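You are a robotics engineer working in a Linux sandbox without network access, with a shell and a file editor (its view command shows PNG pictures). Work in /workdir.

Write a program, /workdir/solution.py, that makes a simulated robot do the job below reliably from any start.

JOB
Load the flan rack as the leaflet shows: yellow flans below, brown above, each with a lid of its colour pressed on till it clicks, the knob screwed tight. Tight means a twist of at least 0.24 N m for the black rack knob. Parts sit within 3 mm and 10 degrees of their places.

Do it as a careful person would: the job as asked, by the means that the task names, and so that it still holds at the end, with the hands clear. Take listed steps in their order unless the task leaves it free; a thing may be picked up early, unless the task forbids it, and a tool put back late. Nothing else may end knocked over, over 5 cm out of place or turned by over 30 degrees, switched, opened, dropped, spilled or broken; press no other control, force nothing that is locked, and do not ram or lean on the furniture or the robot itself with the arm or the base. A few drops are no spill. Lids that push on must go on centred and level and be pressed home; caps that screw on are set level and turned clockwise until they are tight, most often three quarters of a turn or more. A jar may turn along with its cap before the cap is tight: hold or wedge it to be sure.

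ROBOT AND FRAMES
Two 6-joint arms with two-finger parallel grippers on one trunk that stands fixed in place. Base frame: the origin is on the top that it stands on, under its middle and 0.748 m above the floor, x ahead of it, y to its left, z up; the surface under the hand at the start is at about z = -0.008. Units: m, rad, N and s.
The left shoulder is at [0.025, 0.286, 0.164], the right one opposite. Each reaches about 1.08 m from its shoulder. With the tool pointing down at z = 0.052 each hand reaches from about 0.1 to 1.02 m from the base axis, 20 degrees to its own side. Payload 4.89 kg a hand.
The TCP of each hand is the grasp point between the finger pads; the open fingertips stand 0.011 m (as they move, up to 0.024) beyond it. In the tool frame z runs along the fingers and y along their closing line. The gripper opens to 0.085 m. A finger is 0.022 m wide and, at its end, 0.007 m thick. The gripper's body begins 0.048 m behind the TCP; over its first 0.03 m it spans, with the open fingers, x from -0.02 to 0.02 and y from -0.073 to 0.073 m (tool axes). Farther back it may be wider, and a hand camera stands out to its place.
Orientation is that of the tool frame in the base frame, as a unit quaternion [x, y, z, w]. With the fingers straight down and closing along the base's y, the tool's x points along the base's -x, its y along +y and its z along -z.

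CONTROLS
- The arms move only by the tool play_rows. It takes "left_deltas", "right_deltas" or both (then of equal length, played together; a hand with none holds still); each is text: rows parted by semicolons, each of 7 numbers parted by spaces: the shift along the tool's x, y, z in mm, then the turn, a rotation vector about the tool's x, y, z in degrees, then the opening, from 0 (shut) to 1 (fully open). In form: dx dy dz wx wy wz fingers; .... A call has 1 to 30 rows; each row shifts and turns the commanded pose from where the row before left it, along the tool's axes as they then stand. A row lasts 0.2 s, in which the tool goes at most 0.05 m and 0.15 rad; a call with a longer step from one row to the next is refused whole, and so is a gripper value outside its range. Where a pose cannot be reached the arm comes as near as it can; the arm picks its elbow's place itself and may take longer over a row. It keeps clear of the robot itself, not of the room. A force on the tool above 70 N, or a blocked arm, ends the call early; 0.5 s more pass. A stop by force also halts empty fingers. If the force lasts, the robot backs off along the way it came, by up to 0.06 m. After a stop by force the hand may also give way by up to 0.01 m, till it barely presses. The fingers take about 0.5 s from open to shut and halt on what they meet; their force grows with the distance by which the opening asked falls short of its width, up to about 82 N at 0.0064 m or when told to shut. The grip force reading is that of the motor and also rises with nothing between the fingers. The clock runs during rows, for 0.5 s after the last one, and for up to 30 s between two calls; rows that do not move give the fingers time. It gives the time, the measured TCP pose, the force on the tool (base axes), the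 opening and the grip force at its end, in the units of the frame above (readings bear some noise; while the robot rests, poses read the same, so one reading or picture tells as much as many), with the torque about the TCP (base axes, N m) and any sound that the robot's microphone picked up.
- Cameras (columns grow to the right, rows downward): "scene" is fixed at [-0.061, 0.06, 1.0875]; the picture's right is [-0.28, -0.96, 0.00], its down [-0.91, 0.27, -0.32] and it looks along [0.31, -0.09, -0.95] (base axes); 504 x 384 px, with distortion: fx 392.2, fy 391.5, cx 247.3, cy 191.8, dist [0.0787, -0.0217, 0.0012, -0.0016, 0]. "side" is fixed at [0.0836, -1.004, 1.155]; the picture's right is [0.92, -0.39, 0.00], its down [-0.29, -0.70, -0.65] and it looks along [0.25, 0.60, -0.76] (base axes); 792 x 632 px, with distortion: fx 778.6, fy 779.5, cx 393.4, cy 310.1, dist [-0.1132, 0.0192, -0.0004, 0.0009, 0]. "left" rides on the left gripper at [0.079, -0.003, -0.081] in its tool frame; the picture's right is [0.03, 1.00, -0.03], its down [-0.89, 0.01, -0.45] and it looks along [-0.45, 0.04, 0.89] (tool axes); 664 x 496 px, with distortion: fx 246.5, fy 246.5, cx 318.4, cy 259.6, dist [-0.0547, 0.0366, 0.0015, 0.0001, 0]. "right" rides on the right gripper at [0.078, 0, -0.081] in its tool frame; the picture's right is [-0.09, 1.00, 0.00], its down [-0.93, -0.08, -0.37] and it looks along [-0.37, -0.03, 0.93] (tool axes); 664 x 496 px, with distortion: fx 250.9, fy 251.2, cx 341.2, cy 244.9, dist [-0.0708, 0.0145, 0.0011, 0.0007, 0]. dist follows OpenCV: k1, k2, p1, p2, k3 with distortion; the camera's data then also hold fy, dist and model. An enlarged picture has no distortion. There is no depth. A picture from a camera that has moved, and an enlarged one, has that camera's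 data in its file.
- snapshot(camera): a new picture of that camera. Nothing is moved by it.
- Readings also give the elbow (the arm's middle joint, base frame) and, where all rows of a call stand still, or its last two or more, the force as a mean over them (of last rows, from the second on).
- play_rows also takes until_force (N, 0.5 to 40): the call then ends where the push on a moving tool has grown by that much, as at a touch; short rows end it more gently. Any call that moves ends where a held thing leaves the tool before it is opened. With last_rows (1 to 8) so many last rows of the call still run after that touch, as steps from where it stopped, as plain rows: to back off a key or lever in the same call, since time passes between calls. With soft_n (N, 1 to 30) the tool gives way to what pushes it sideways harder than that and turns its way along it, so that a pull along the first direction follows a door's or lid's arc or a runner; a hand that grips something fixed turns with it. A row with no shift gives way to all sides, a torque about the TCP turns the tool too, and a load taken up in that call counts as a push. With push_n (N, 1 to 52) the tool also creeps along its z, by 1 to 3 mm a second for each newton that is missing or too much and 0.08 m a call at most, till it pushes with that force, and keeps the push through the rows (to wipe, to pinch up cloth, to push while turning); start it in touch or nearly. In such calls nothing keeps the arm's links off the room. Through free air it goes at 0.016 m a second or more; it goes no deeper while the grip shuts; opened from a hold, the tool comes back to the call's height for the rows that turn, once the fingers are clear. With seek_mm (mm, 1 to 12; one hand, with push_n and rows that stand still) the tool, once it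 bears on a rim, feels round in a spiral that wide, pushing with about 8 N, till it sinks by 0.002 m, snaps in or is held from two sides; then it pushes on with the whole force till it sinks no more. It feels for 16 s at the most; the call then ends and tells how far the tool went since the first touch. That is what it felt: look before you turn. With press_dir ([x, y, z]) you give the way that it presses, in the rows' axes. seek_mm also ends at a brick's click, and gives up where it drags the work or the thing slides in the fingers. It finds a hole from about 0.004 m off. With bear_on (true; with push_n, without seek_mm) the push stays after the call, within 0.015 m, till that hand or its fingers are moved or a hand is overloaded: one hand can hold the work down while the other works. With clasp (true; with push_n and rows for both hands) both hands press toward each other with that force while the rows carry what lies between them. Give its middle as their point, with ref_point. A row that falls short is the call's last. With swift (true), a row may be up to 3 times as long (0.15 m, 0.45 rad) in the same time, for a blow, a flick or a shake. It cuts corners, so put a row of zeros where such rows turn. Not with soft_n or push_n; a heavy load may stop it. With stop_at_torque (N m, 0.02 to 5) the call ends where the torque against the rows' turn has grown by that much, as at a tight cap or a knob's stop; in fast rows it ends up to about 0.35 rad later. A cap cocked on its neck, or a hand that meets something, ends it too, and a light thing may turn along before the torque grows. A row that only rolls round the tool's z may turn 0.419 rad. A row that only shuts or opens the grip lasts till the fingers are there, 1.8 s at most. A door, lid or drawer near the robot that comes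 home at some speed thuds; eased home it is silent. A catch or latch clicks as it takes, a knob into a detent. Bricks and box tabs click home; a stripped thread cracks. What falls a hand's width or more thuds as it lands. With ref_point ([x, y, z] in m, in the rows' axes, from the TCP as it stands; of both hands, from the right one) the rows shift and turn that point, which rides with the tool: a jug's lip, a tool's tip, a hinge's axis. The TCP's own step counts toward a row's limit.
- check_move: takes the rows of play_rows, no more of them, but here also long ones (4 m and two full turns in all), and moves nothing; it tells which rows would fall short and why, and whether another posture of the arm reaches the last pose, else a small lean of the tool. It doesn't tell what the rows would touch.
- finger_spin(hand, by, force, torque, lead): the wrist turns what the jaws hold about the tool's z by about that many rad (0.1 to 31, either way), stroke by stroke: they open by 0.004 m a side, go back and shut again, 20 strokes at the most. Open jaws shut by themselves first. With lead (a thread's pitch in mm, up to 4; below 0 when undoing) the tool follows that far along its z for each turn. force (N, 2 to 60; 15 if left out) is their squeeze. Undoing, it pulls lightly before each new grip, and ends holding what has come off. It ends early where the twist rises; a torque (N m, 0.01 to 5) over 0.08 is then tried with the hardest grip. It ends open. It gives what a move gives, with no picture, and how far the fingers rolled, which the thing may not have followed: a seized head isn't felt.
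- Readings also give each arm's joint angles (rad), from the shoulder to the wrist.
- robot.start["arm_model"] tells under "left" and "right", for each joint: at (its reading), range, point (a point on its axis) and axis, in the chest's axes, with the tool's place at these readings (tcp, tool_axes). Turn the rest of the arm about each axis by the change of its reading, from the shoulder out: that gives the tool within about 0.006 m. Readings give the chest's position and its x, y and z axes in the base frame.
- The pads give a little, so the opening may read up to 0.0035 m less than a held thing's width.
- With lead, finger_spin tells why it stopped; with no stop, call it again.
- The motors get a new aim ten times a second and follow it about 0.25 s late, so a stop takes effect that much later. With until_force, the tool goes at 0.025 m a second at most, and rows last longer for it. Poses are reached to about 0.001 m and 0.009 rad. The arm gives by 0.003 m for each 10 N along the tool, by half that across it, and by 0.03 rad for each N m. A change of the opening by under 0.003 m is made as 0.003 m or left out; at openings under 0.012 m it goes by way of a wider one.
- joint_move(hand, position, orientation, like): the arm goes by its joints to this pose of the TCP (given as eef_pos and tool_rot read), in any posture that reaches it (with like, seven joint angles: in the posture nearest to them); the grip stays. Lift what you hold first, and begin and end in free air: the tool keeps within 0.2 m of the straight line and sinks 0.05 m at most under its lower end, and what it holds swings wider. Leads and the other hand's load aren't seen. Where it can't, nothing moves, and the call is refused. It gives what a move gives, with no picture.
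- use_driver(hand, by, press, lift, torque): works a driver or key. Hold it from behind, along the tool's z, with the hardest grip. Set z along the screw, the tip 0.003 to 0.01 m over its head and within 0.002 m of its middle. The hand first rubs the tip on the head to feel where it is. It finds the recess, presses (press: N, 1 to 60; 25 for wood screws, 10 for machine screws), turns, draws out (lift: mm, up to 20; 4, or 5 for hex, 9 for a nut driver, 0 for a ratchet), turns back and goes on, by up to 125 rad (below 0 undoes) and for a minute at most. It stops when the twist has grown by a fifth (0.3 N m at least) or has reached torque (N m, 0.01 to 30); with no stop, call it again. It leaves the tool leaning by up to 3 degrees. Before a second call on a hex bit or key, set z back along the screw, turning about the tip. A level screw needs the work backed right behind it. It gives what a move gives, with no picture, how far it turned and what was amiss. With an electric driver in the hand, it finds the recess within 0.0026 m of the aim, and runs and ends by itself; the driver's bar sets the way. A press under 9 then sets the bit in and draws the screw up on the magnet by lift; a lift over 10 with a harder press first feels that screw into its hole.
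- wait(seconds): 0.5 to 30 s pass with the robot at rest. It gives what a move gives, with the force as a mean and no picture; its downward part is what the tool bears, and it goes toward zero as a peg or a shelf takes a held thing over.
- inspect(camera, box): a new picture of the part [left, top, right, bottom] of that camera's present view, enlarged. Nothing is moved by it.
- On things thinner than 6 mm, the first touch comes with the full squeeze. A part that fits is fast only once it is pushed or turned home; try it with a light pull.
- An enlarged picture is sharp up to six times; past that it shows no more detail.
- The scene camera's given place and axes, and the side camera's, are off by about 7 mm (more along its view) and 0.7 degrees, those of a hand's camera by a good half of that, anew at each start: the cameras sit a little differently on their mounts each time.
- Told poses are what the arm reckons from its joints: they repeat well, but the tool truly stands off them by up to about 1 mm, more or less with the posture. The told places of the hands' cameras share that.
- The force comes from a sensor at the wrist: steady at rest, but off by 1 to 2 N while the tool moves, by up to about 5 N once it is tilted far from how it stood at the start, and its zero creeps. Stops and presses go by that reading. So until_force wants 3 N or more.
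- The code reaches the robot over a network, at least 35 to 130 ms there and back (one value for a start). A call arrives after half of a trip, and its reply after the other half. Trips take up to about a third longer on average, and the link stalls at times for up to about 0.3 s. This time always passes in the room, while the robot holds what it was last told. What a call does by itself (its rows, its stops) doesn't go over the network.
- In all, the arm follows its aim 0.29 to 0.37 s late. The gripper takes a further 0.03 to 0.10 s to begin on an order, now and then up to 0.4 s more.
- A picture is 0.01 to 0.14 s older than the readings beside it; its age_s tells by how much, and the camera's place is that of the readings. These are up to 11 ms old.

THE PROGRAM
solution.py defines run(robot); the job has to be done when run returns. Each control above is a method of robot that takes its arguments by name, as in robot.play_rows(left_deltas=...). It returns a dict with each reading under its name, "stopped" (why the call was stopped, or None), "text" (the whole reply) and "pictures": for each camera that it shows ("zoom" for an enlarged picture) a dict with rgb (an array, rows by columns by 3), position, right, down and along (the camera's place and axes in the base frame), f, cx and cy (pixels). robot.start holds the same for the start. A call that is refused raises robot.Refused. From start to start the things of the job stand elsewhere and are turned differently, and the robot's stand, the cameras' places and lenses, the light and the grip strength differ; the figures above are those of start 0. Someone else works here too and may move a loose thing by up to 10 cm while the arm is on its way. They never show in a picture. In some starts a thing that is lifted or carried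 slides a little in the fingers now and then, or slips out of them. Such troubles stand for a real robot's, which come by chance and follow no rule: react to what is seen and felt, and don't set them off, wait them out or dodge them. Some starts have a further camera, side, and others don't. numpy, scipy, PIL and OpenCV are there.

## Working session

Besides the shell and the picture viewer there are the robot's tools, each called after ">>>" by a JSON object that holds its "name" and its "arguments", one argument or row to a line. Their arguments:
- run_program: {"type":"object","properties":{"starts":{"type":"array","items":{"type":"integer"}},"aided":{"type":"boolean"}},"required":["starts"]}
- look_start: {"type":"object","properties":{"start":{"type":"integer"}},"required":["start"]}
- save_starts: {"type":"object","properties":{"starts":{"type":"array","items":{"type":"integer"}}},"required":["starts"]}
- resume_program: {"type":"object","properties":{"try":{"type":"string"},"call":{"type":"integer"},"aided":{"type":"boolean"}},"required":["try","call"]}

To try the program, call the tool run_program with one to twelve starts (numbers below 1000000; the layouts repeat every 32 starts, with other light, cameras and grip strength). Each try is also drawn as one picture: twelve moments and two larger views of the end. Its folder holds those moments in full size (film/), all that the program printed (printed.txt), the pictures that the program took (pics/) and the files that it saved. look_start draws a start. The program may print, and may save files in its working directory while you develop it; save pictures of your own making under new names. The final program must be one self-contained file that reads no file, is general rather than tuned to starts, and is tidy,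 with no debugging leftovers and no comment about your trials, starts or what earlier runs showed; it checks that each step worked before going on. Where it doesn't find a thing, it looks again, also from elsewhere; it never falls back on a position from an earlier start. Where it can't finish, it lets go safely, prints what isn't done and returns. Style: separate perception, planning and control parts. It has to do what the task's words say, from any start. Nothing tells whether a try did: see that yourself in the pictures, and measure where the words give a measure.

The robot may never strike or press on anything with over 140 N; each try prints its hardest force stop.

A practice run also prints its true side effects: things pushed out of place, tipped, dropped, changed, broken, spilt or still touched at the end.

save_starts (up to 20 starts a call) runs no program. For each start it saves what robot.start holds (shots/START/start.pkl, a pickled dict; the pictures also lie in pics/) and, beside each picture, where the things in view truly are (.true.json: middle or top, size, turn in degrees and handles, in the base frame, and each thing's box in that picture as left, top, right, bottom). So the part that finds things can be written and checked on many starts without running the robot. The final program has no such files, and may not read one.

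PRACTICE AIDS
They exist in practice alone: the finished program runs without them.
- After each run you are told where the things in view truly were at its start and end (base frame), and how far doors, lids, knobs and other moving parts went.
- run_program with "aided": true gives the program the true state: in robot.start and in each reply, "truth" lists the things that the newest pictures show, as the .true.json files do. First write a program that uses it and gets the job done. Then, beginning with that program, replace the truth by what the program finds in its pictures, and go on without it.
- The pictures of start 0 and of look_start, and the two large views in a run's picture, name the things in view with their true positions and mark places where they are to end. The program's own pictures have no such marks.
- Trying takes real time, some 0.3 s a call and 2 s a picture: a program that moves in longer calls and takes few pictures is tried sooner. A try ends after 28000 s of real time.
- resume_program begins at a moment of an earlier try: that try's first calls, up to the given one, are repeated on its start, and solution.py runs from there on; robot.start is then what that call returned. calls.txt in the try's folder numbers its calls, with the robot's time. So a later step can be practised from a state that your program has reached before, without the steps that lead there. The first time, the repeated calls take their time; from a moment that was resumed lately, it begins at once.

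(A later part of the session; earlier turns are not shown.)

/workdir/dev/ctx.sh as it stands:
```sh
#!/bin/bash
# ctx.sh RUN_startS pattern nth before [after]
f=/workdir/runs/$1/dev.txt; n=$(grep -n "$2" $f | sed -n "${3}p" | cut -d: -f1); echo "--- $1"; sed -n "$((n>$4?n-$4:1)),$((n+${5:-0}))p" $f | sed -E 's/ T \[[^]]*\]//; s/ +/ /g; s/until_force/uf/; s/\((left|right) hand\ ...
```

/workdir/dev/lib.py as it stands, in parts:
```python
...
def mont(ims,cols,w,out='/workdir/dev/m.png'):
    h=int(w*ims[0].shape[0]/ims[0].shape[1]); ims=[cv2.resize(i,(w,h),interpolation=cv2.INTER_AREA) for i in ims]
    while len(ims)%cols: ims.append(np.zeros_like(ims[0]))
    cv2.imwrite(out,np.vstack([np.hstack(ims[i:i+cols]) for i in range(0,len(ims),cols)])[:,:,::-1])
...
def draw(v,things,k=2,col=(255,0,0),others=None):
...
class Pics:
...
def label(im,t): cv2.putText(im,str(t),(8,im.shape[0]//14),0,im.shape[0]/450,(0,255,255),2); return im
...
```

>>> {"name": "run_program", "arguments": {
  "starts": [3,4,5,7,8,9,10,11,13,14,17,21]
}}

```text
start 3: the program ran to its end; ended at 1007 s after 475 calls; force stops 0; side effects: none; picture: runs/022_start3/film.png
truly, at the start (base frame, m): rack foot middle [0.285, -0.063, 0.073], turned -78.0 degrees; three-cup tier middle [0.558, 0.229, 0.026], turned -65.0 degrees; three-cup tier middle [0.53, -0.454, 0.026], turned 112.0 degrees; egg flan middle [0.241, 0.058, 0.025], turned -101.0 degrees; egg flan middle [0.252, 0.151, 0.025], turned -14.0 degrees; egg flan middle [0.351, 0.241, 0.025], turned -80.0 degrees; coffee flan middle [0.255, 0.228, 0.025], turned 162.0 degrees; coffee flan middle [0.32, 0.153, 0.025], turned 176.0 degrees; coffee flan middle [0.353, 0.064, 0.025], turned -48.0 degrees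; spoked lid guard middle [0.448, -0.016, 0.008], turned -102.0 degrees; yellow flan lid middle [0.328, -0.435, 0.011], turned 75.0 degrees; yellow flan lid middle [0.287, -0.342, 0.011], turned -152.0 degrees; yellow flan lid middle [0.319, -0.238, 0.011], turned 109.0 degrees; brown flan lid middle [0.393, -0.368, 0.011], turned 99.0 degrees; brown flan lid middle [0.194, -0.414, 0.005], turned -107.0 degrees; brown flan lid middle [0.219, -0.291, 0.011], turned -170.0 degrees
truly, at the end (base frame, m): rack foot middle [0.287, -0.061, 0.073], turned -80.0 degrees; three-cup tier middle [0.298, -0.058, 0.037], turned -79.0 degrees; three-cup tier middle [0.284, -0.071, 0.091], turned 159.0 degrees; egg flan middle [0.33, -0.053, 0.035], turned -112.0 degrees; egg flan middle [0.273, -0.101, 0.035], turned -106.0 degrees; egg flan middle [0.259, -0.027, 0.035], turned 159.0 degrees; coffee flan middle [0.272, -0.101, 0.088], turned -140.0 degrees; coffee flan middle [0.331, -0.053, 0.088], turned 173.0 degrees; coffee flan middle [0.261, -0.027, 0.088], turned -70.0 degrees; spoked lid guard middle [0.448, -0.016, 0.008], turned -102.0 degrees; yellow flan lid middle [0.273, -0.101, 0.054], turned -100.0 degrees; yellow flan lid middle [0.33, -0.053, 0.054], turned -154.0 degrees; yellow flan lid middle [0.259, -0.027, 0.054], turned -143.0 degrees; brown flan lid middle [0.393, -0.368, 0.011], turned 99.0 degrees; brown flan lid middle [0.331, -0.053, 0.108], turned -141.0 degrees; brown flan lid middle [0.272, -0.102, 0.108], turned -150.0 degrees
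#301 Setback: the brown lid does not sit in its seat
#373 Setback: the rack is not where it was
#405 Setback: the rack is not in sight
#439 Setback: the rack is not in sight
#473 Setback: the rack is not in sight
#475 Not done: brown lid not on the rack; guard not on the rack; knob not on the rack

start 4: the program ran to its end; ended at 1261 s after 600 calls; force stops 0; side effects: none; picture: runs/022_start4/film.png
truly, at the start (base frame, m): rack foot middle [0.3, 0.075, 0.073], turned -101.0 degrees; three-cup tier middle [0.581, 0.32, 0.026], turned -33.0 degrees; three-cup tier middle [0.46, -0.326, 0.026], turned -68.0 degrees; egg flan middle [0.364, 0.186, 0.025], turned 28.0 degrees; egg flan middle [0.324, 0.281, 0.025], turned -117.0 degrees; egg flan middle [0.422, 0.27, 0.025], turned -151.0 degrees; coffee flan middle [0.317, 0.397, 0.025], turned -99.0 degrees; coffee flan middle [0.275, 0.243, 0.025], turned 81.0 degrees; coffee flan middle [0.41, 0.372, 0.025], turned 140.0 degrees; spoked lid guard middle [0.437, 0.046, 0.007], turned 73.0 degrees; yellow flan lid middle [0.303, -0.123, 0.01], turned -27.0 degrees; yellow flan lid middle [0.311, -0.193, 0.01], turned 116.0 degrees; yellow flan lid middle [0.278, -0.289, 0.01], turned 21.0 degrees; brown flan lid middle [0.17, -0.279, 0.01], turned -170.0 degrees; brown flan lid middle [0.22, -0.158, 0.01], turned -54.0 degrees; brown flan lid middle [0.213, -0.088, 0.01], turned 0.0 degrees
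truly, at the end (base frame, m): rack foot middle [0.3, 0.075, 0.073], turned -101.0 degrees; three-cup tier middle [0.296, 0.086, 0.092], turned 19.0 degrees; three-cup tier middle [0.31, 0.074, 0.037], turned -100.0 degrees; egg flan middle [0.284, 0.118, 0.035], turned -121.0 degrees; egg flan middle [0.271, 0.042, 0.035], turned 124.0 degrees; egg flan middle [0.343, 0.068, 0.035], turned -138.0 degrees; coffee flan middle [0.346, 0.311, 0.025], turned -86.0 degrees; coffee flan middle [0.27, 0.041, 0.089], turned 81.0 degrees; coffee flan middle [0.285, 0.117, 0.089], turned 140.0 degrees; spoked lid guard middle [0.437, 0.046, 0.007], turned 73.0 degrees; yellow flan lid middle [0.343, 0.068, 0.054], turned -27.0 degrees; yellow flan lid middle [0.271, 0.042, 0.054], turned 37.0 degrees; yellow flan lid middle [0.284, 0.118, 0.054], turned -57.0 degrees; brown flan lid middle [0.17, -0.28, 0.01], turned -170.0 degrees; brown flan lid middle [0.22, -0.158, 0.01], turned -54.0 degrees; brown flan lid middle [0.213, -0.088, 0.01], turned 0.0 degrees
#145 Setback: the yellow lid does not sit in its seat
#255 Setback: the yellow flan is not where it was
#370 Setback: the rack is not where it was
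#447 Setback: the brown flan slipped out of the fingers
#496 Setback: the rack is not where it was
#530 Setback: the rack is not in sight
#564 Setback: the rack is not in sight
#598 Setback: the rack is not in sight
#600 Not done: brown flan not on the rack; brown lid not on the rack; guard not on the rack; knob not on the rack

start 5: the program ran to its end; ended at 1051 s after 495 calls; force stops 0; side effects: none; picture: runs/022_start5/film.png
truly, at the start (base frame, m): rack foot middle [0.233, -0.017, 0.074], turned -172.0 degrees; three-cup tier middle [0.487, 0.332, 0.027], turned 31.0 degrees; three-cup tier middle [0.588, -0.326, 0.027], turned -107.0 degrees; egg flan middle [0.32, 0.292, 0.026], turned -100.0 degrees; egg flan middle [0.329, 0.19, 0.026], turned -85.0 degrees; egg flan middle [0.315, 0.108, 0.026], turned -5.0 degrees; coffee flan middle [0.218, 0.314, 0.026], turned 152.0 degrees; coffee flan middle [0.251, 0.235, 0.026], turned 10.0 degrees; coffee flan middle [0.2, 0.156, 0.026], turned -168.0 degrees; spoked lid guard middle [0.429, 0.095, 0.008], turned -82.0 degrees; yellow flan lid middle [0.207, -0.247, 0.005], turned -52.0 degrees; yellow flan lid middle [0.301, -0.275, 0.011], turned 175.0 degrees; yellow flan lid middle [0.375, -0.256, 0.011], turned 171.0 degrees; brown flan lid middle [0.34, -0.364, 0.011], turned -93.0 degrees; brown flan lid middle [0.289, -0.17, 0.011], turned -93.0 degrees; brown flan lid middle [0.355, -0.147, 0.011], turned -7.0 degrees
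truly, at the end (base frame, m): rack foot middle [0.233, -0.017, 0.074], turned -172.0 degrees; three-cup tier middle [0.243, -0.011, 0.038], turned -53.0 degrees; three-cup tier middle [0.243, -0.011, 0.092], turned -54.0 degrees; egg flan middle [0.27, 0.01, 0.036], turned -40.0 degrees; egg flan middle [0.193, 0.001, 0.036], turned 35.0 degrees; egg flan middle [0.239, -0.061, 0.036], turned -67.0 degrees; coffee flan middle [0.194, 0.001, 0.09], turned 152.0 degrees; coffee flan middle [0.238, -0.062, 0.09], turned -11.0 degrees; coffee flan middle [0.27, 0.009, 0.09], turned -108.0 degrees; spoked lid guard middle [0.429, 0.095, 0.008], turned -82.0 degrees; yellow flan lid middle [0.27, 0.01, 0.055], turned -52.0 degrees; yellow flan lid middle [0.193, 0.001, 0.055], turned -45.0 degrees; yellow flan lid middle [0.239, -0.061, 0.055], turned 89.0 degrees; brown flan lid middle [0.34, -0.364, 0.011], turned -93.0 degrees; brown flan lid middle [0.194, 0.001, 0.11], turned -93.0 degrees; brown flan lid middle [0.355, -0.147, 0.011], turned -7.0 degrees
#167 Setback: the yellow lid does not sit in its seat
#359 Setback: the brown lid does not sit in its seat
#391 Setback: the rack is not in sight
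#425 Setback: the rack is not in sight
#459 Setback: the rack is not in sight
#493 Setback: the rack is not in sight
#495 Not done: brown lid not on the rack; guard not on the rack; knob not on the rack

start 7: the program ran to its end; ended at 1045 s after 552 calls; force stops 0; side effects: none; picture: runs/022_start7/film.png
truly, at the start (base frame, m): rack foot middle [0.303, -0.022, 0.068], turned -71.0 degrees; three-cup tier middle [0.525, 0.348, 0.02], turned -54.0 degrees; three-cup tier middle [0.626, -0.274, 0.02], turned 142.0 degrees; egg flan middle [0.322, 0.348, 0.02], turned 87.0 degrees; egg flan middle [0.221, 0.3, 0.02], turned 55.0 degrees; egg flan middle [0.221, 0.117, 0.02], turned -27.0 degrees; coffee flan middle [0.218, 0.201, 0.02], turned 73.0 degrees; coffee flan middle [0.291, 0.247, 0.02], turned 20.0 degrees; coffee flan middle [0.333, 0.161, 0.02], turned 84.0 degrees; spoked lid guard middle [0.457, 0.037, 0.002], turned -76.0 degrees; yellow flan lid middle [0.428, -0.172, 0.005], turned -133.0 degrees; yellow flan lid middle [0.439, -0.384, 0.005], turned 147.0 degrees; yellow flan lid middle [0.397, -0.251, 0.005], turned 175.0 degrees; brown flan lid middle [0.339, -0.394, 0.005], turned 134.0 degrees; brown flan lid middle [0.236, -0.247, -0.001], turned 20.0 degrees; brown flan lid middle [0.333, -0.204, 0.005], turned -141.0 degrees
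truly, at the end (base frame, m): rack foot middle [0.306, -0.013, 0.068], turned -71.0 degrees; three-cup tier middle [0.317, -0.01, 0.032], turned -75.0 degrees; three-cup tier middle [0.626, -0.274, 0.02], turned 142.0 degrees; egg flan middle [0.294, -0.056, 0.03], turned 1.0 degrees; egg flan middle [0.35, -0.002, 0.03], turned 48.0 degrees; egg flan middle [0.275, 0.018, 0.03], turned 73.0 degrees; coffee flan middle [0.218, 0.201, 0.02], turned 73.0 degrees; coffee flan middle [0.291, 0.247, 0.02], turned 20.0 degrees; coffee flan middle [0.333, 0.161, 0.02], turned 84.0 degrees; spoked lid guard middle [0.457, 0.037, 0.002], turned -76.0 degrees; yellow flan lid middle [0.294, -0.056, 0.049], turned 23.0 degrees; yellow flan lid middle [0.275, 0.018, 0.049], turned -99.0 degrees; yellow flan lid middle [0.35, -0.002, 0.049], turned -142.0 degrees; brown flan lid middle [0.339, -0.394, 0.005], turned 134.0 degrees; brown flan lid middle [0.236, -0.247, -0.001], turned 20.0 degrees; brown flan lid middle [0.333, -0.204, 0.005], turned -141.0 degrees
#185 Setback: the yellow lid does not sit in its seat
#246 Setback: the yellow flan is not where it was
#337 Setback: the yellow lid does not sit in its seat
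#386 Setback: the rack is not where it was
#452 Setback: the yellow lid does not sit in its seat
#501 Setback: the rack is not where it was
#550 Setback: the rack is not where it was
#552 Not done: yellow lid not on the rack; tier not on the rack; brown flan not on the rack; brown lid not on the rack; guard not on the rack; knob not on the rack

start 8: the program ran to its end; ended at 996 s after 510 calls; force stops 0; side effects: none; picture: runs/022_start8/film.png
truly, at the start (base frame, m): rack foot middle [0.289, -0.058, 0.072], turned -92.0 degrees; three-cup tier middle [0.477, 0.343, 0.026], turned -166.0 degrees; three-cup tier middle [0.582, -0.321, 0.026], turned 141.0 degrees; egg flan middle [0.203, 0.195, 0.025], turned 167.0 degrees; egg flan middle [0.322, 0.119, 0.025], turned 170.0 degrees; egg flan middle [0.198, 0.276, 0.025], turned 0.0 degrees; coffee flan middle [0.273, 0.311, 0.025], turned 16.0 degrees; coffee flan middle [0.308, 0.227, 0.025], turned 136.0 degrees; coffee flan middle [0.211, 0.107, 0.025], turned -145.0 degrees; spoked lid guard middle [0.432, 0.054, 0.008], turned -87.0 degrees; yellow flan lid middle [0.267, -0.406, 0.005], turned -49.0 degrees; yellow flan lid middle [0.407, -0.27, 0.011], turned 85.0 degrees; yellow flan lid middle [0.329, -0.281, 0.011], turned 144.0 degrees; brown flan lid middle [0.444, -0.349, 0.011], turned -169.0 degrees; brown flan lid middle [0.27, -0.249, 0.011], turned -68.0 degrees; brown flan lid middle [0.369, -0.192, 0.011], turned 70.0 degrees
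truly, at the end (base frame, m): rack foot middle [0.29, -0.058, 0.072], turned -92.0 degrees; three-cup tier middle [0.283, -0.066, 0.09], turned 145.0 degrees; three-cup tier middle [0.285, -0.067, 0.037], turned 149.0 degrees; egg flan middle [0.269, -0.095, 0.035], turned 68.0 degrees; egg flan middle [0.269, -0.02, 0.035], turned -80.0 degrees; egg flan middle [0.334, -0.058, 0.035], turned 0.0 degrees; coffee flan middle [0.332, -0.061, 0.087], turned 13.0 degrees; coffee flan middle [0.264, -0.093, 0.087], turned 72.0 degrees; coffee flan middle [0.271, -0.018, 0.087], turned -147.0 degrees; spoked lid guard middle [0.432, 0.054, 0.008], turned -87.0 degrees; yellow flan lid middle [0.334, -0.058, 0.053], turned -49.0 degrees; yellow flan lid middle [0.269, -0.095, 0.053], turned 95.0 degrees; yellow flan lid middle [0.269, -0.02, 0.053], turned -136.0 degrees; brown flan lid middle [0.271, -0.018, 0.105], turned -128.0 degrees; brown flan lid middle [0.332, -0.061, 0.105], turned -72.0 degrees; brown flan lid middle [0.264, -0.093, 0.106], turned 67.0 degrees
#329 Setback: the brown lid does not sit in its seat
#376 Setback: the rack is not where it was
#425 Setback: the rack is not where it was
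#474 Setback: the rack is not where it was
#508 Setback: the rack is not in sight
#510 Not done: brown lid not on the rack; guard not on the rack; knob not on the rack

start 9: the program ran to its end; ended at 1042 s after 497 calls; force stops 0; side effects: none; picture: runs/022_start9/film.png
truly, at the start (base frame, m): rack foot middle [0.303, 0.05, 0.075], turned -88.0 degrees; three-cup tier middle [0.639, 0.32, 0.027], turned -80.0 degrees; three-cup tier middle [0.552, -0.337, 0.027], turned -79.0 degrees; egg flan middle [0.449, 0.369, 0.026], turned 37.0 degrees; egg flan middle [0.344, 0.439, 0.026], turned -111.0 degrees; egg flan middle [0.398, 0.218, 0.026], turned -84.0 degrees; coffee flan middle [0.322, 0.323, 0.026], turned 72.0 degrees; coffee flan middle [0.421, 0.3, 0.026], turned -113.0 degrees; coffee flan middle [0.322, 0.248, 0.026], turned -166.0 degrees; spoked lid guard middle [0.485, 0.099, 0.008], turned -87.0 degrees; yellow flan lid middle [0.166, -0.289, 0.005], turned 94.0 degrees; yellow flan lid middle [0.337, -0.159, 0.011], turned -132.0 degrees; yellow flan lid middle [0.365, -0.253, 0.011], turned 57.0 degrees; brown flan lid middle [0.224, -0.126, 0.011], turned 173.0 degrees; brown flan lid middle [0.242, -0.212, 0.011], turned -13.0 degrees; brown flan lid middle [0.301, -0.09, 0.011], turned -165.0 degrees
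truly, at the end (base frame, m): rack foot middle [0.315, 0.036, 0.075], turned -91.0 degrees; three-cup tier middle [0.639, 0.32, 0.027], turned -80.0 degrees; three-cup tier middle [0.327, 0.036, 0.039], turned -90.0 degrees; egg flan middle [0.294, 0.075, 0.036], turned -115.0 degrees; egg flan middle [0.294, -0.002, 0.036], turned 166.0 degrees; egg flan middle [0.361, 0.036, 0.036], turned -107.0 degrees; coffee flan middle [0.322, 0.323, 0.026], turned 72.0 degrees; coffee flan middle [0.421, 0.3, 0.026], turned -113.0 degrees; coffee flan middle [0.322, 0.248, 0.026], turned -166.0 degrees; spoked lid guard middle [0.485, 0.099, 0.008], turned -87.0 degrees; yellow flan lid middle [0.294, 0.075, 0.055], turned 158.0 degrees; yellow flan lid middle [0.46, -0.1, 0.005], turned -132.0 degrees; yellow flan lid middle [0.294, -0.002, 0.055], turned -34.0 degrees; brown flan lid middle [0.224, -0.127, 0.011], turned 173.0 degrees; brown flan lid middle [0.242, -0.212, 0.011], turned -13.0 degrees; brown flan lid middle [0.301, -0.09, 0.011], turned -165.0 degrees
#149 Setback: the yellow lid does not sit in its seat
#259 Setback: the yellow lid does not go into its seat
#345 Setback: the yellow lid does not go into its seat
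#410 Setback: the yellow flan is not where it was
#461 Setback: the rack is not where it was
#495 Setback: the rack is not in sight
#497 Not done: yellow lid not on the rack; tier not on the rack; brown flan not on the rack; brown lid not on the rack; guard not on the rack; knob not on the rack

start 10: the program ran to its end; ended at 1114 s after 552 calls; force stops 0; side effects: none; picture: runs/022_start10/film.png
truly, at the start (base frame, m): rack foot middle [0.285, 0.033, 0.071], turned -94.0 degrees; three-cup tier middle [0.531, 0.269, 0.025], turned -86.0 degrees; three-cup tier middle [0.485, -0.31, 0.025], turned -139.0 degrees; egg flan middle [0.287, 0.281, 0.025], turned 134.0 degrees; egg flan middle [0.241, 0.186, 0.025], turned -97.0 degrees; egg flan middle [0.304, 0.337, 0.025], turned -91.0 degrees; coffee flan middle [0.364, 0.175, 0.025], turned -95.0 degrees; coffee flan middle [0.377, 0.235, 0.025], turned 1.0 degrees; coffee flan middle [0.375, 0.312, 0.025], turned 133.0 degrees; spoked lid guard middle [0.443, 0.049, 0.007], turned -97.0 degrees; yellow flan lid middle [0.178, -0.295, 0.01], turned -63.0 degrees; yellow flan lid middle [0.207, -0.211, 0.01], turned 144.0 degrees; yellow flan lid middle [0.201, -0.128, 0.01], turned -117.0 degrees; brown flan lid middle [0.276, -0.263, 0.01], turned -89.0 degrees; brown flan lid middle [0.242, -0.346, 0.01], turned -101.0 degrees; brown flan lid middle [0.307, -0.131, 0.014], turned -112.0 degrees
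truly, at the end (base frame, m): rack foot middle [0.285, 0.033, 0.071], turned -94.0 degrees; three-cup tier middle [0.296, 0.032, 0.036], turned -97.0 degrees; three-cup tier middle [0.296, 0.032, 0.089], turned -96.0 degrees; egg flan middle [0.259, -0.001, 0.034], turned 119.0 degrees; egg flan middle [0.328, 0.028, 0.034], turned 4.0 degrees; egg flan middle [0.269, 0.073, 0.034], turned 26.0 degrees; coffee flan middle [0.26, -0.002, 0.086], turned -95.0 degrees; coffee flan middle [0.267, 0.072, 0.086], turned -79.0 degrees; coffee flan middle [0.328, 0.029, 0.086], turned 133.0 degrees; spoked lid guard middle [0.443, 0.049, 0.007], turned -97.0 degrees; yellow flan lid middle [0.259, -0.001, 0.052], turned -164.0 degrees; yellow flan lid middle [0.269, 0.073, 0.052], turned -116.0 degrees; yellow flan lid middle [0.328, 0.028, 0.052], turned -88.0 degrees; brown flan lid middle [0.276, -0.263, 0.01], turned -89.0 degrees; brown flan lid middle [0.242, -0.346, 0.01], turned -101.0 degrees; brown flan lid middle [0.307, -0.131, 0.014], turned -112.0 degrees
#143 Setback: the yellow lid does not sit in its seat
#211 Setback: the yellow lid does not sit in its seat
#384 Setback: the brown flan does not sit in its seat
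#433 Setback: the rack is not where it was
#482 Setback: the rack is not where it was
#516 Setback: the rack is not in sight
#550 Setback: the rack is not in sight
#552 Not done: brown flan not on the rack; brown lid not on the rack; guard not on the rack; knob not on the rack

start 11: the program ran to its end; ended at 1085 s after 542 calls; force stops 0; side effects: none; picture: runs/022_start11/film.png
truly, at the start (base frame, m): rack foot middle [0.279, 0.031, 0.064], turned -89.0 degrees; three-cup tier middle [0.604, 0.234, 0.017], turned -17.0 degrees; three-cup tier middle [0.395, -0.354, 0.017], turned 29.0 degrees; egg flan middle [0.275, 0.166, 0.017], turned -96.0 degrees; egg flan middle [0.399, 0.235, 0.017], turned 143.0 degrees; egg flan middle [0.343, 0.389, 0.017], turned 64.0 degrees; coffee flan middle [0.373, 0.169, 0.017], turned 16.0 degrees; coffee flan middle [0.291, 0.271, 0.017], turned 146.0 degrees; coffee flan middle [0.44, 0.322, 0.017], turned 41.0 degrees; spoked lid guard middle [0.45, 0.085, -0.001], turned -117.0 degrees; yellow flan lid middle [0.306, -0.111, 0.002], turned 98.0 degrees; yellow flan lid middle [0.294, -0.199, 0.002], turned -62.0 degrees; yellow flan lid middle [0.215, -0.11, 0.002], turned 179.0 degrees; brown flan lid middle [0.252, -0.306, 0.002], turned -58.0 degrees; brown flan lid middle [0.08, -0.262, -0.004], turned 149.0 degrees; brown flan lid middle [0.172, -0.303, 0.002], turned 121.0 degrees
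truly, at the end (base frame, m): rack foot middle [0.279, 0.031, 0.064], turned -89.0 degrees; three-cup tier middle [0.274, 0.041, 0.082], turned 32.0 degrees; three-cup tier middle [0.291, 0.032, 0.029], turned -88.0 degrees; egg flan middle [0.26, -0.008, 0.026], turned 144.0 degrees; egg flan middle [0.257, 0.068, 0.026], turned -17.0 degrees; egg flan middle [0.323, 0.033, 0.026], turned 76.0 degrees; coffee flan middle [0.323, 0.033, 0.079], turned 48.0 degrees; coffee flan middle [0.259, -0.007, 0.079], turned 149.0 degrees; coffee flan middle [0.256, 0.069, 0.079], turned 40.0 degrees; spoked lid guard middle [0.45, 0.085, -0.001], turned -117.0 degrees; yellow flan lid middle [0.26, -0.008, 0.045], turned 48.0 degrees; yellow flan lid middle [0.257, 0.068, 0.045], turned 48.0 degrees; yellow flan lid middle [0.323, 0.033, 0.045], turned 179.0 degrees; brown flan lid middle [0.252, -0.306, 0.002], turned -58.0 degrees; brown flan lid middle [0.08, -0.262, -0.004], turned 149.0 degrees; brown flan lid middle [0.251, -0.01, 0.102], turned 111.0 degrees
#252 Setback: the brown flan does not sit in its seat
#301 Setback: the rack is not where it was
#391 Setback: the brown lid does not sit in its seat
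#438 Setback: the rack is not where it was
#472 Setback: the rack is not in sight
#506 Setback: the rack is not in sight
#540 Setback: the rack is not in sight
#542 Not done: brown lid not on the rack; guard not on the rack; knob not on the rack

start 13: the program ran to its end; ended at 1021 s after 508 calls; force stops 0; side effects: none; picture: runs/022_start13/film.png
truly, at the start (base frame, m): rack foot middle [0.272, 0.046, 0.071], turned -92.0 degrees; three-cup tier middle [0.582, 0.332, 0.023], turned -97.0 degrees; three-cup tier middle [0.47, -0.295, 0.023], turned 1.0 degrees; egg flan middle [0.28, 0.293, 0.023], turned -9.0 degrees; egg flan middle [0.351, 0.302, 0.023], turned 128.0 degrees; egg flan middle [0.27, 0.231, 0.023], turned 22.0 degrees; coffee flan middle [0.277, 0.398, 0.023], turned 58.0 degrees; coffee flan middle [0.4, 0.395, 0.023], turned 85.0 degrees; coffee flan middle [0.339, 0.229, 0.023], turned 6.0 degrees; spoked lid guard middle [0.457, 0.098, 0.005], turned -104.0 degrees; yellow flan lid middle [0.224, -0.261, 0.008], turned 118.0 degrees; yellow flan lid middle [0.312, -0.204, 0.008], turned -57.0 degrees; yellow flan lid middle [0.3, -0.276, 0.008], turned 71.0 degrees; brown flan lid middle [0.243, -0.131, 0.008], turned -178.0 degrees; brown flan lid middle [0.122, -0.235, 0.002], turned 174.0 degrees; brown flan lid middle [0.323, -0.103, 0.008], turned -176.0 degrees
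truly, at the end (base frame, m): rack foot middle [0.274, 0.052, 0.071], turned -91.0 degrees; three-cup tier middle [0.269, 0.042, 0.09], turned 150.0 degrees; three-cup tier middle [0.285, 0.053, 0.035], turned -89.0 degrees; egg flan middle [0.251, 0.091, 0.032], turned -168.0 degrees; egg flan middle [0.319, 0.053, 0.032], turned 122.0 degrees; egg flan middle [0.253, 0.013, 0.032], turned -117.0 degrees; coffee flan middle [0.319, 0.052, 0.087], turned 58.0 degrees; coffee flan middle [0.252, 0.091, 0.087], turned 26.0 degrees; coffee flan middle [0.252, 0.013, 0.087], turned 38.0 degrees; spoked lid guard middle [0.457, 0.098, 0.005], turned -104.0 degrees; yellow flan lid middle [0.319, 0.053, 0.052], turned 119.0 degrees; yellow flan lid middle [0.251, 0.091, 0.052], turned 19.0 degrees; yellow flan lid middle [0.253, 0.013, 0.052], turned -129.0 degrees; brown flan lid middle [0.243, -0.131, 0.008], turned -178.0 degrees; brown flan lid middle [0.253, 0.091, 0.107], turned 171.0 degrees; brown flan lid middle [0.323, -0.103, 0.008], turned -176.0 degrees
#54 Setback: the tier is not where it was
#340 Setback: the brown lid does not sit in its seat
#406 Setback: the brown lid does not sit in its seat
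#438 Setback: the rack is not in sight
#472 Setback: the rack is not in sight
#506 Setback: the rack is not in sight
#508 Not done: brown lid not on the rack; guard not on the rack; knob not on the rack

start 14: the program ran to its end; ended at 989 s after 484 calls; force stops 0; side effects: none; picture: runs/022_start14/film.png
truly, at the start (base frame, m): rack foot middle [0.258, -0.026, 0.068], turned -97.0 degrees; three-cup tier middle [0.455, 0.282, 0.02], turned 130.0 degrees; three-cup tier middle [0.508, -0.339, 0.02], turned -173.0 degrees; egg flan middle [0.311, 0.263, 0.02], turned 29.0 degrees; egg flan middle [0.242, 0.143, 0.02], turned 110.0 degrees; egg flan middle [0.226, 0.28, 0.02], turned 71.0 degrees; coffee flan middle [0.235, 0.211, 0.02], turned 67.0 degrees; coffee flan middle [0.339, 0.198, 0.02], turned -102.0 degrees; coffee flan middle [0.329, 0.135, 0.02], turned 134.0 degrees; spoked lid guard middle [0.423, 0.055, 0.002], turned -85.0 degrees; yellow flan lid middle [0.276, -0.395, 0.009], turned -77.0 degrees; yellow flan lid middle [0.325, -0.15, 0.011], turned -19.0 degrees; yellow flan lid middle [0.206, -0.207, 0.005], turned -3.0 degrees; brown flan lid middle [0.355, -0.397, 0.011], turned -61.0 degrees; brown flan lid middle [0.246, -0.289, 0.005], turned -76.0 degrees; brown flan lid middle [0.339, -0.26, 0.005], turned 171.0 degrees
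truly, at the end (base frame, m): rack foot middle [0.257, -0.026, 0.068], turned -98.0 degrees; three-cup tier middle [0.251, -0.035, 0.032], turned 142.0 degrees; three-cup tier middle [0.269, -0.028, 0.086], turned -98.0 degrees; egg flan middle [0.231, -0.061, 0.03], turned -62.0 degrees; egg flan middle [0.242, 0.015, 0.03], turned -41.0 degrees; egg flan middle [0.301, -0.033, 0.03], turned 90.0 degrees; coffee flan middle [0.302, -0.032, 0.083], turned 66.0 degrees; coffee flan middle [0.241, 0.015, 0.083], turned 178.0 degrees; coffee flan middle [0.231, -0.061, 0.083], turned 133.0 degrees; spoked lid guard middle [0.257, -0.026, 0.121], turned -96.0 degrees; yellow flan lid middle [0.242, 0.015, 0.048], turned 63.0 degrees; yellow flan lid middle [0.301, -0.033, 0.048], turned -21.0 degrees; yellow flan lid middle [0.231, -0.061, 0.048], turned -83.0 degrees; brown flan lid middle [0.241, 0.015, 0.102], turned 0.0 degrees; brown flan lid middle [0.302, -0.032, 0.102], turned -77.0 degrees; brown flan lid middle [0.231, -0.061, 0.102], turned -159.0 degrees
#348 Setback: the guard does not sit in its seat
#380 Setback: the rack is not in sight
#414 Setback: the rack is not in sight
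#448 Setback: the rack is not in sight
#482 Setback: the rack is not in sight
#484 Not done: guard not on the rack; knob not on the rack

start 17: the program ran to its end; ended at 1071 s after 535 calls; force stops 0; side effects: none; picture: runs/022_start17/film.png
truly, at the start (base frame, m): rack foot middle [0.249, -0.028, 0.068], turned -79.0 degrees; three-cup tier middle [0.527, 0.323, 0.019], turned -91.0 degrees; three-cup tier middle [0.489, -0.362, 0.019], turned -15.0 degrees; egg flan middle [0.243, 0.309, 0.019], turned -54.0 degrees; egg flan middle [0.236, 0.247, 0.019], turned -15.0 degrees; egg flan middle [0.327, 0.152, 0.019], turned -35.0 degrees; coffee flan middle [0.35, 0.356, 0.025], turned 39.0 degrees; coffee flan middle [0.327, 0.252, 0.019], turned 119.0 degrees; coffee flan middle [0.21, 0.107, 0.023], turned 74.0 degrees; spoked lid guard middle [0.428, 0.069, 0.001], turned -91.0 degrees; yellow flan lid middle [0.244, -0.287, 0.004], turned 75.0 degrees; yellow flan lid middle [0.318, -0.197, 0.004], turned -63.0 degrees; yellow flan lid middle [0.354, -0.344, 0.004], turned -28.0 degrees; brown flan lid middle [0.347, -0.265, 0.004], turned -154.0 degrees; brown flan lid middle [0.242, -0.418, 0.01], turned 63.0 degrees; brown flan lid middle [0.218, -0.197, 0.004], turned 116.0 degrees
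truly, at the end (base frame, m): rack foot middle [0.249, -0.028, 0.068], turned -79.0 degrees; three-cup tier middle [0.26, -0.027, 0.086], turned -83.0 degrees; three-cup tier middle [0.242, -0.019, 0.031], turned 36.0 degrees; egg flan middle [0.231, -0.069, 0.029], turned -35.0 degrees; egg flan middle [0.294, -0.023, 0.029], turned 48.0 degrees; egg flan middle [0.222, 0.009, 0.029], turned 138.0 degrees; coffee flan middle [0.231, -0.069, 0.084], turned 10.0 degrees; coffee flan middle [0.222, 0.008, 0.084], turned 100.0 degrees; coffee flan middle [0.294, -0.023, 0.084], turned 74.0 degrees; spoked lid guard middle [0.428, 0.069, 0.001], turned -91.0 degrees; yellow flan lid middle [0.294, -0.023, 0.048], turned 69.0 degrees; yellow flan lid middle [0.231, -0.069, 0.048], turned 100.0 degrees; yellow flan lid middle [0.222, 0.009, 0.048], turned 95.0 degrees; brown flan lid middle [0.347, -0.265, 0.004], turned -154.0 degrees; brown flan lid middle [0.299, -0.021, 0.107], turned 85.0 degrees; brown flan lid middle [0.218, -0.197, 0.004], turned 116.0 degrees
#90 Setback: the fingers have no room round the yellow flan
#365 Setback: the brown lid does not sit in its seat
#413 Setback: the rack is not where it was
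#464 Setback: the rack is not where it was
#499 Setback: the rack is not in sight
#533 Setback: the rack is not in sight
#535 Not done: brown lid not on the rack; guard not on the rack; knob not on the rack

start 21: the program ran to its end; ended at 1255 s after 610 calls; force stops 0; side effects: none; picture: runs/022_start21/film.png
truly, at the start (base frame, m): rack foot middle [0.315, -0.007, 0.064], turned -115.0 degrees; three-cup tier middle [0.564, 0.306, 0.018], turned -85.0 degrees; three-cup tier middle [0.5, -0.35, 0.018], turned -1.0 degrees; egg flan middle [0.399, 0.325, 0.018], turned 10.0 degrees; egg flan middle [0.386, 0.136, 0.018], turned -7.0 degrees; egg flan middle [0.334, 0.336, 0.018], turned -160.0 degrees; coffee flan middle [0.309, 0.247, 0.018], turned -166.0 degrees; coffee flan middle [0.421, 0.21, 0.018], turned -92.0 degrees; coffee flan middle [0.287, 0.135, 0.021], turned -26.0 degrees; spoked lid guard middle [0.451, 0.013, 0.0], turned -99.0 degrees; yellow flan lid middle [0.237, -0.309, 0.003], turned -84.0 degrees; yellow flan lid middle [0.33, -0.346, 0.003], turned -165.0 degrees; yellow flan lid middle [0.236, -0.188, 0.003], turned 113.0 degrees; brown flan lid middle [0.312, -0.272, 0.003], turned -23.0 degrees; brown flan lid middle [0.147, -0.25, -0.002], turned -120.0 degrees; brown flan lid middle [0.315, -0.193, 0.003], turned 176.0 degrees
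truly, at the end (base frame, m): rack foot middle [0.32, -0.004, 0.064], turned -118.0 degrees; three-cup tier middle [0.329, -0.01, 0.029], turned -121.0 degrees; three-cup tier middle [0.319, 0.006, 0.082], turned 2.0 degrees; egg flan middle [0.32, 0.039, 0.027], turned -32.0 degrees; egg flan middle [0.283, -0.025, 0.027], turned -11.0 degrees; egg flan middle [0.357, -0.026, 0.027], turned 103.0 degrees; coffee flan middle [0.358, -0.025, 0.079], turned -169.0 degrees; coffee flan middle [0.318, 0.039, 0.079], turned -159.0 degrees; coffee flan middle [0.359, 0.32, 0.018], turned -22.0 degrees; spoked lid guard middle [0.451, 0.013, 0.0], turned -99.0 degrees; yellow flan lid middle [0.357, -0.026, 0.045], turned -88.0 degrees; yellow flan lid middle [0.283, -0.025, 0.045], turned -138.0 degrees; yellow flan lid middle [0.32, 0.039, 0.045], turned -174.0 degrees; brown flan lid middle [0.318, 0.039, 0.097], turned 47.0 degrees; brown flan lid middle [0.359, 0.32, 0.036], turned -127.0 degrees; brown flan lid middle [0.359, -0.025, 0.099], turned 146.0 degrees
#56 Setback: the tier is not where it was
#148 Setback: the yellow flan slipped out of the fingers
#373 Setback: the brown lid does not sit in its seat
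#468 Setback: the brown flan is not where it was
#506 Setback: the rack is not in sight
#540 Setback: the rack is not in sight
#574 Setback: the rack is not in sight
#608 Setback: the rack is not in sight
#610 Not done: brown lid not on the rack; guard not on the rack; knob not on the rack
```

```bash
cd /workdir/dev && ./ctx.sh 022_start4 "does not sit" 1 16; ./ctx.sh 022_start5 "does not sit" 1 14; ./ctx.sh 022_start14 "does not sit" 1 12; for s in 3 8 10 14; do grep -E "^    rack" ../runs/022_start$s/dev.txt | awk '{printf "%s ", $NF}'; echo; done
```

```text
--- 022_start4
#138 pic 38 right f630
 held yellow lid moved [-0.11 -0.24 -0.09] turn [-0.04 -0.2 -0.02] score 0.86
 rack (299.5 76.7 -2.2 y109.9 l0.0) 0.50
 locate yellow flan (287.5 114.6 15.2 y-159.8 l7.6) moved [ 3.27 -4.39 1.85] dyaw -0.0 score 0.53 sc 1.007
 place (286.3 118.6 74.8 y110.0 t28.3) op 68 cl 5.0 seat (287.5 114.6 49.4 y0.0 l0.0) held [-8.44 0.35 24.35]
#139 t287 right=4 uf=8 (285.7 118.8 87.9 y109.9 t28.2) F [-1.2 1.3 -0.8] w56.0 g26 
#140 t289 right=11 uf=4 soft_n=1 (285.9 119.2 80.6 y109.9 t28.2) F [-1.6 0.9 1.3] w56.0 g26 STOP<row 7 : touch ~> 
 lowered to 5.8
#141 t300 right=5 push_n=8 seek_mm=4 press_dir=[-0.47 0. 0.88] (284.6 119.6 74.7 y112.3 t28.2) F [-0.7 1.5 0.6] w56.0 g26 STOP<row 5 : it sank and bears again, or is held
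#142 t302 right=4 uf=4 soft_n=1 (284.6 119.9 74.5 y112.3 t28.0) F [-1. 1.5 -0.1] w56.0 g26 STOP<row 3 : touch ~> 
 lowered to -0.3
#143 t303 right=1 (284.5 119.9 74.4 y112.3 t28.0) F [-1.1 0.8 -1. ] w67.5 g0 
#144 t304 right=3 (284.6 119.7 124.7 y112.3 t28.0) F [-1. 0.8 -1.3] w67.5 g0 
#145 pic 39 right f594
 rack (300.1 75.7 -2.2 y109.0 l0.0) 0.55
 locate yellow lid (285.8 118.4 49.0 y2.3 l0.0) moved [-0.12 2.31 0. ] dyaw 0.0 score 0.87 sc 1.012
PRINT Setback: the yellow lid does not sit in its seat
--- 022_start5
#161 t329 right=19 (239.6 -62.3 148.7 y-59.7 t0.3) F [0.3 0.4 0.3] w55.3 g35 
#162 pic 43 right f443
 held yellow lid moved [ 0.16 -0.09 0.02] turn [-0.03 -0.06 0. ] score 0.67
 rack (234.1 -17.5 -0.7 y37.2 l0.0) 0.60
 locate yellow flan (240.0 -63.6 17.8 y-60.3 l3.7) moved [ 0.89 -2.07 3.08] dyaw 0.0 score 0.71 sc 1.002
 place (240.7 -64.6 74.1 y-59.8 t0.1) op 67 cl 6.5 seat (240.0 -63.6 51.8 y-70.0 l0.0) held [ 1.17 -0.01 22.34]
#163 t333 right=4 uf=8 (240.8 -64.3 86.8 y-59.7 t0.1) F [-0.4 -0.1 -0.3] w55.3 g35 
#164 t335 right=10 uf=4 soft_n=1 (241.0 -63.9 76.1 y-59.7 t0.3) F [-0.1 -0.3 0.3] w55.3 g35 STOP<row 8 : touch ~> 
 lowered to 2.0
#165 t336 right=1 (240.9 -63.7 76.9 y-59.7 t0.1) F [-0.3 -0.2 0. ] w67.3 g0 
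#166 t338 right=3 (240.7 -63.7 126.4 y-59.7 t0.1) F [-0.2 -0.1 -0.2] w67.3 g0 
#167 pic 44 right f431
 rack (233.9 -17.5 -0.7 y37.1 l0.0) 0.58
 locate yellow lid (239.6 -62.0 52.4 y-69.9 l5.0) moved [-0.78 0.84 -1.35] dyaw 0.1 score 0.56 sc 1.002
PRINT Setback: the yellow lid does not sit in its seat
--- 022_start14
 place (257.1 -26.2 143.2 y73.6 t0.2) op 43 cl 10.6 seat (257.2 -26.0 112.6 y23.5 l0.0) held [-0.13 -0.12 30.54]
#342 t630 right=4 uf=8 (257.2 -26.3 179.7 y73.3 t0.3) F [-0.3 -0.6 -0.2] w24.4 g16 
#343 t631 right=15 uf=6 soft_n=1.2 (256.9 -26.3 170.8 y73.3 t0.3) F [-1.1 -0.6 -0.5] w24.4 g17 STOP<row 5 : touch ~> 
 lowered to 27.6
#344 t650 right=5 push_n=8 seek_mm=4 press_dir=[0. 0. 1.] (256.2 -26.5 143.4 y72.5 t0.5) F [ 2.6 -1.4 6.7] w24.4 g16 the right tool went since the first touch: [-0.0006, 
#345 t651 right=12 uf=6 soft_n=1.2 (256.2 -26.4 143.3 y73.2 t0.6) F [-0.5 0. 1.4] w24.4 g16 STOP<row 2 : touch ~> 
 lowered to 0.1
#346 t652 right=1 (256.2 -26.5 143.3 y73.2 t0.6) F [-0.8 -0.3 -0.2] w42.8 g0 
#347 t654 right=4 (256.5 -26.4 193.6 y73.2 t0.6) F [-1.2 -0.5 0.7] w42.8 g0 
#348 pic 91 right f530
 rack (259.7 -23.1 -5.7 y113.2 l9.6) 0.41
 locate guard (257.1 -26.2 112.8 y24.0 l0.0) moved [ 0.42 -0.02 0. ] dyaw 1.0 score 0.63 sc 1.006
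PRINT Setback: the guard does not sit in its seat
0.89 0.73 0.68 0.64 0.61 0.57 0.55 0.54 0.57 0.51 0.52 0.53 0.66 0.67 0.83 0.48 0.66 0.53 0.47 0.50 0.48 0.55 0.57 0.59 0.50 0.50 0.52 
0.76 0.56 0.70 0.60 0.52 0.52 0.60 0.58 0.56 0.55 0.53 0.53 0.43 0.50 0.78 0.49 0.68 0.44 0.46 0.48 0.52 0.46 0.52 0.47 0.42 0.48 0.61 
0.68 0.52 0.62 0.58 0.56 0.52 0.52 0.49 0.47 0.49 0.45 0.51 0.42 0.44 0.62 0.57 0.51 0.46 0.72 0.46 0.61 0.47 0.50 0.52 0.51 0.41 
0.71 0.57 0.61 0.54 0.59 0.56 0.56 0.50 0.54 0.48 0.58 0.62 0.59 0.63 0.57 0.45 0.56 0.52 0.48 0.53 0.40 0.45 0.58 0.54 0.53 0.50 0.65 0.53 0.60 0.41 
```

```bash
cd /workdir/dev && cat > sq.py <<'E'
from lib import *
# sq.py RUN cols width start:idx ...
ims=[]
for a in sys.argv[4:]:
    s,i=a.split(':'); v=Pics(f'{sys.argv[1]}_start{s}')[int(i)]
    ims.append(label(draw(v,v.things,2,(0,255,0),v.things[:-1]),a))
mont(ims,int(sys.argv[2]),int(sys.argv[3]))
E
python sq.py 022 2 750 4:38 5:43 5:44 4:39; for s in 7 9 10; do ./ctx.sh 022_start$s "does not sit" 1 14 | grep -E "pic|locate|lowered|held"; done
```

```text
 locate yellow flan (296.1 -58.6 9.3 y-81.2 l7.4) moved [-1.55 4.4 0.22] dyaw -0.0 score 0.65 sc 1.020
 place (296.9 -62.3 69.5 y-79.9 t28.6) op 68 cl 6.1 seat (296.1 -58.6 43.9 y150.0 l0.0) held [-8.9 -0.15 24.27]
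 lowered to 6.8
 lowered to 0.6
#185 pic 50 right f615
 locate yellow lid (296.5 -63.1 44.5 y150.0 l0.0) moved [ 0.46 -0.32 0. ] dyaw 0.0 score 0.93 sc 1.018
#143 pic 40 right f582
 held yellow lid moved [-0.03 -0.03 0.03] turn [-0.02 0.09 -0.01] score 0.88
 locate yellow flan (284.8 89.5 15.9 y-170.2 l6.4) moved [4.2 1.73 1.99] dyaw -0.2 score 0.58 sc 1.019
 place (284.3 92.4 75.5 y89.8 t28.0) op 69 cl 3.8 seat (284.8 89.5 50.4 y50.0 l0.0) held [-9.17 -0.42 23.5 ]
 lowered to 5.1
#146 t296 right=5 push_n=8 seek_mm=4 press_dir=[-0.47 -0. 0.88] (281.3 90.1 74.2 y89.8 t28.2) F [-0.6 1.4 3.7] w55.1 g17 STOP<row 5 : it sank and bears again, or is held 
 lowered to -2.5
 locate yellow flan (324.7 27.5 14.1 y99.9 l7.6) moved [-4.77 -2.08 0.3 ] dyaw 0.0 score 0.62 sc 0.976
 place (329.2 30.6 73.8 y30.1 t27.9) op 66 cl 6.3 seat (324.7 27.5 47.2 y0.0 l0.0) held [-7.6 -0.37 26.03]
 lowered to 6.5
 lowered to 1.3
#143 pic 39 right f691
 locate yellow lid (327.8 31.3 48.5 y-0.0 l0.0) moved [ 1.35 -0.41 0. ] dyaw 0.0 score 0.94 sc 0.974
```

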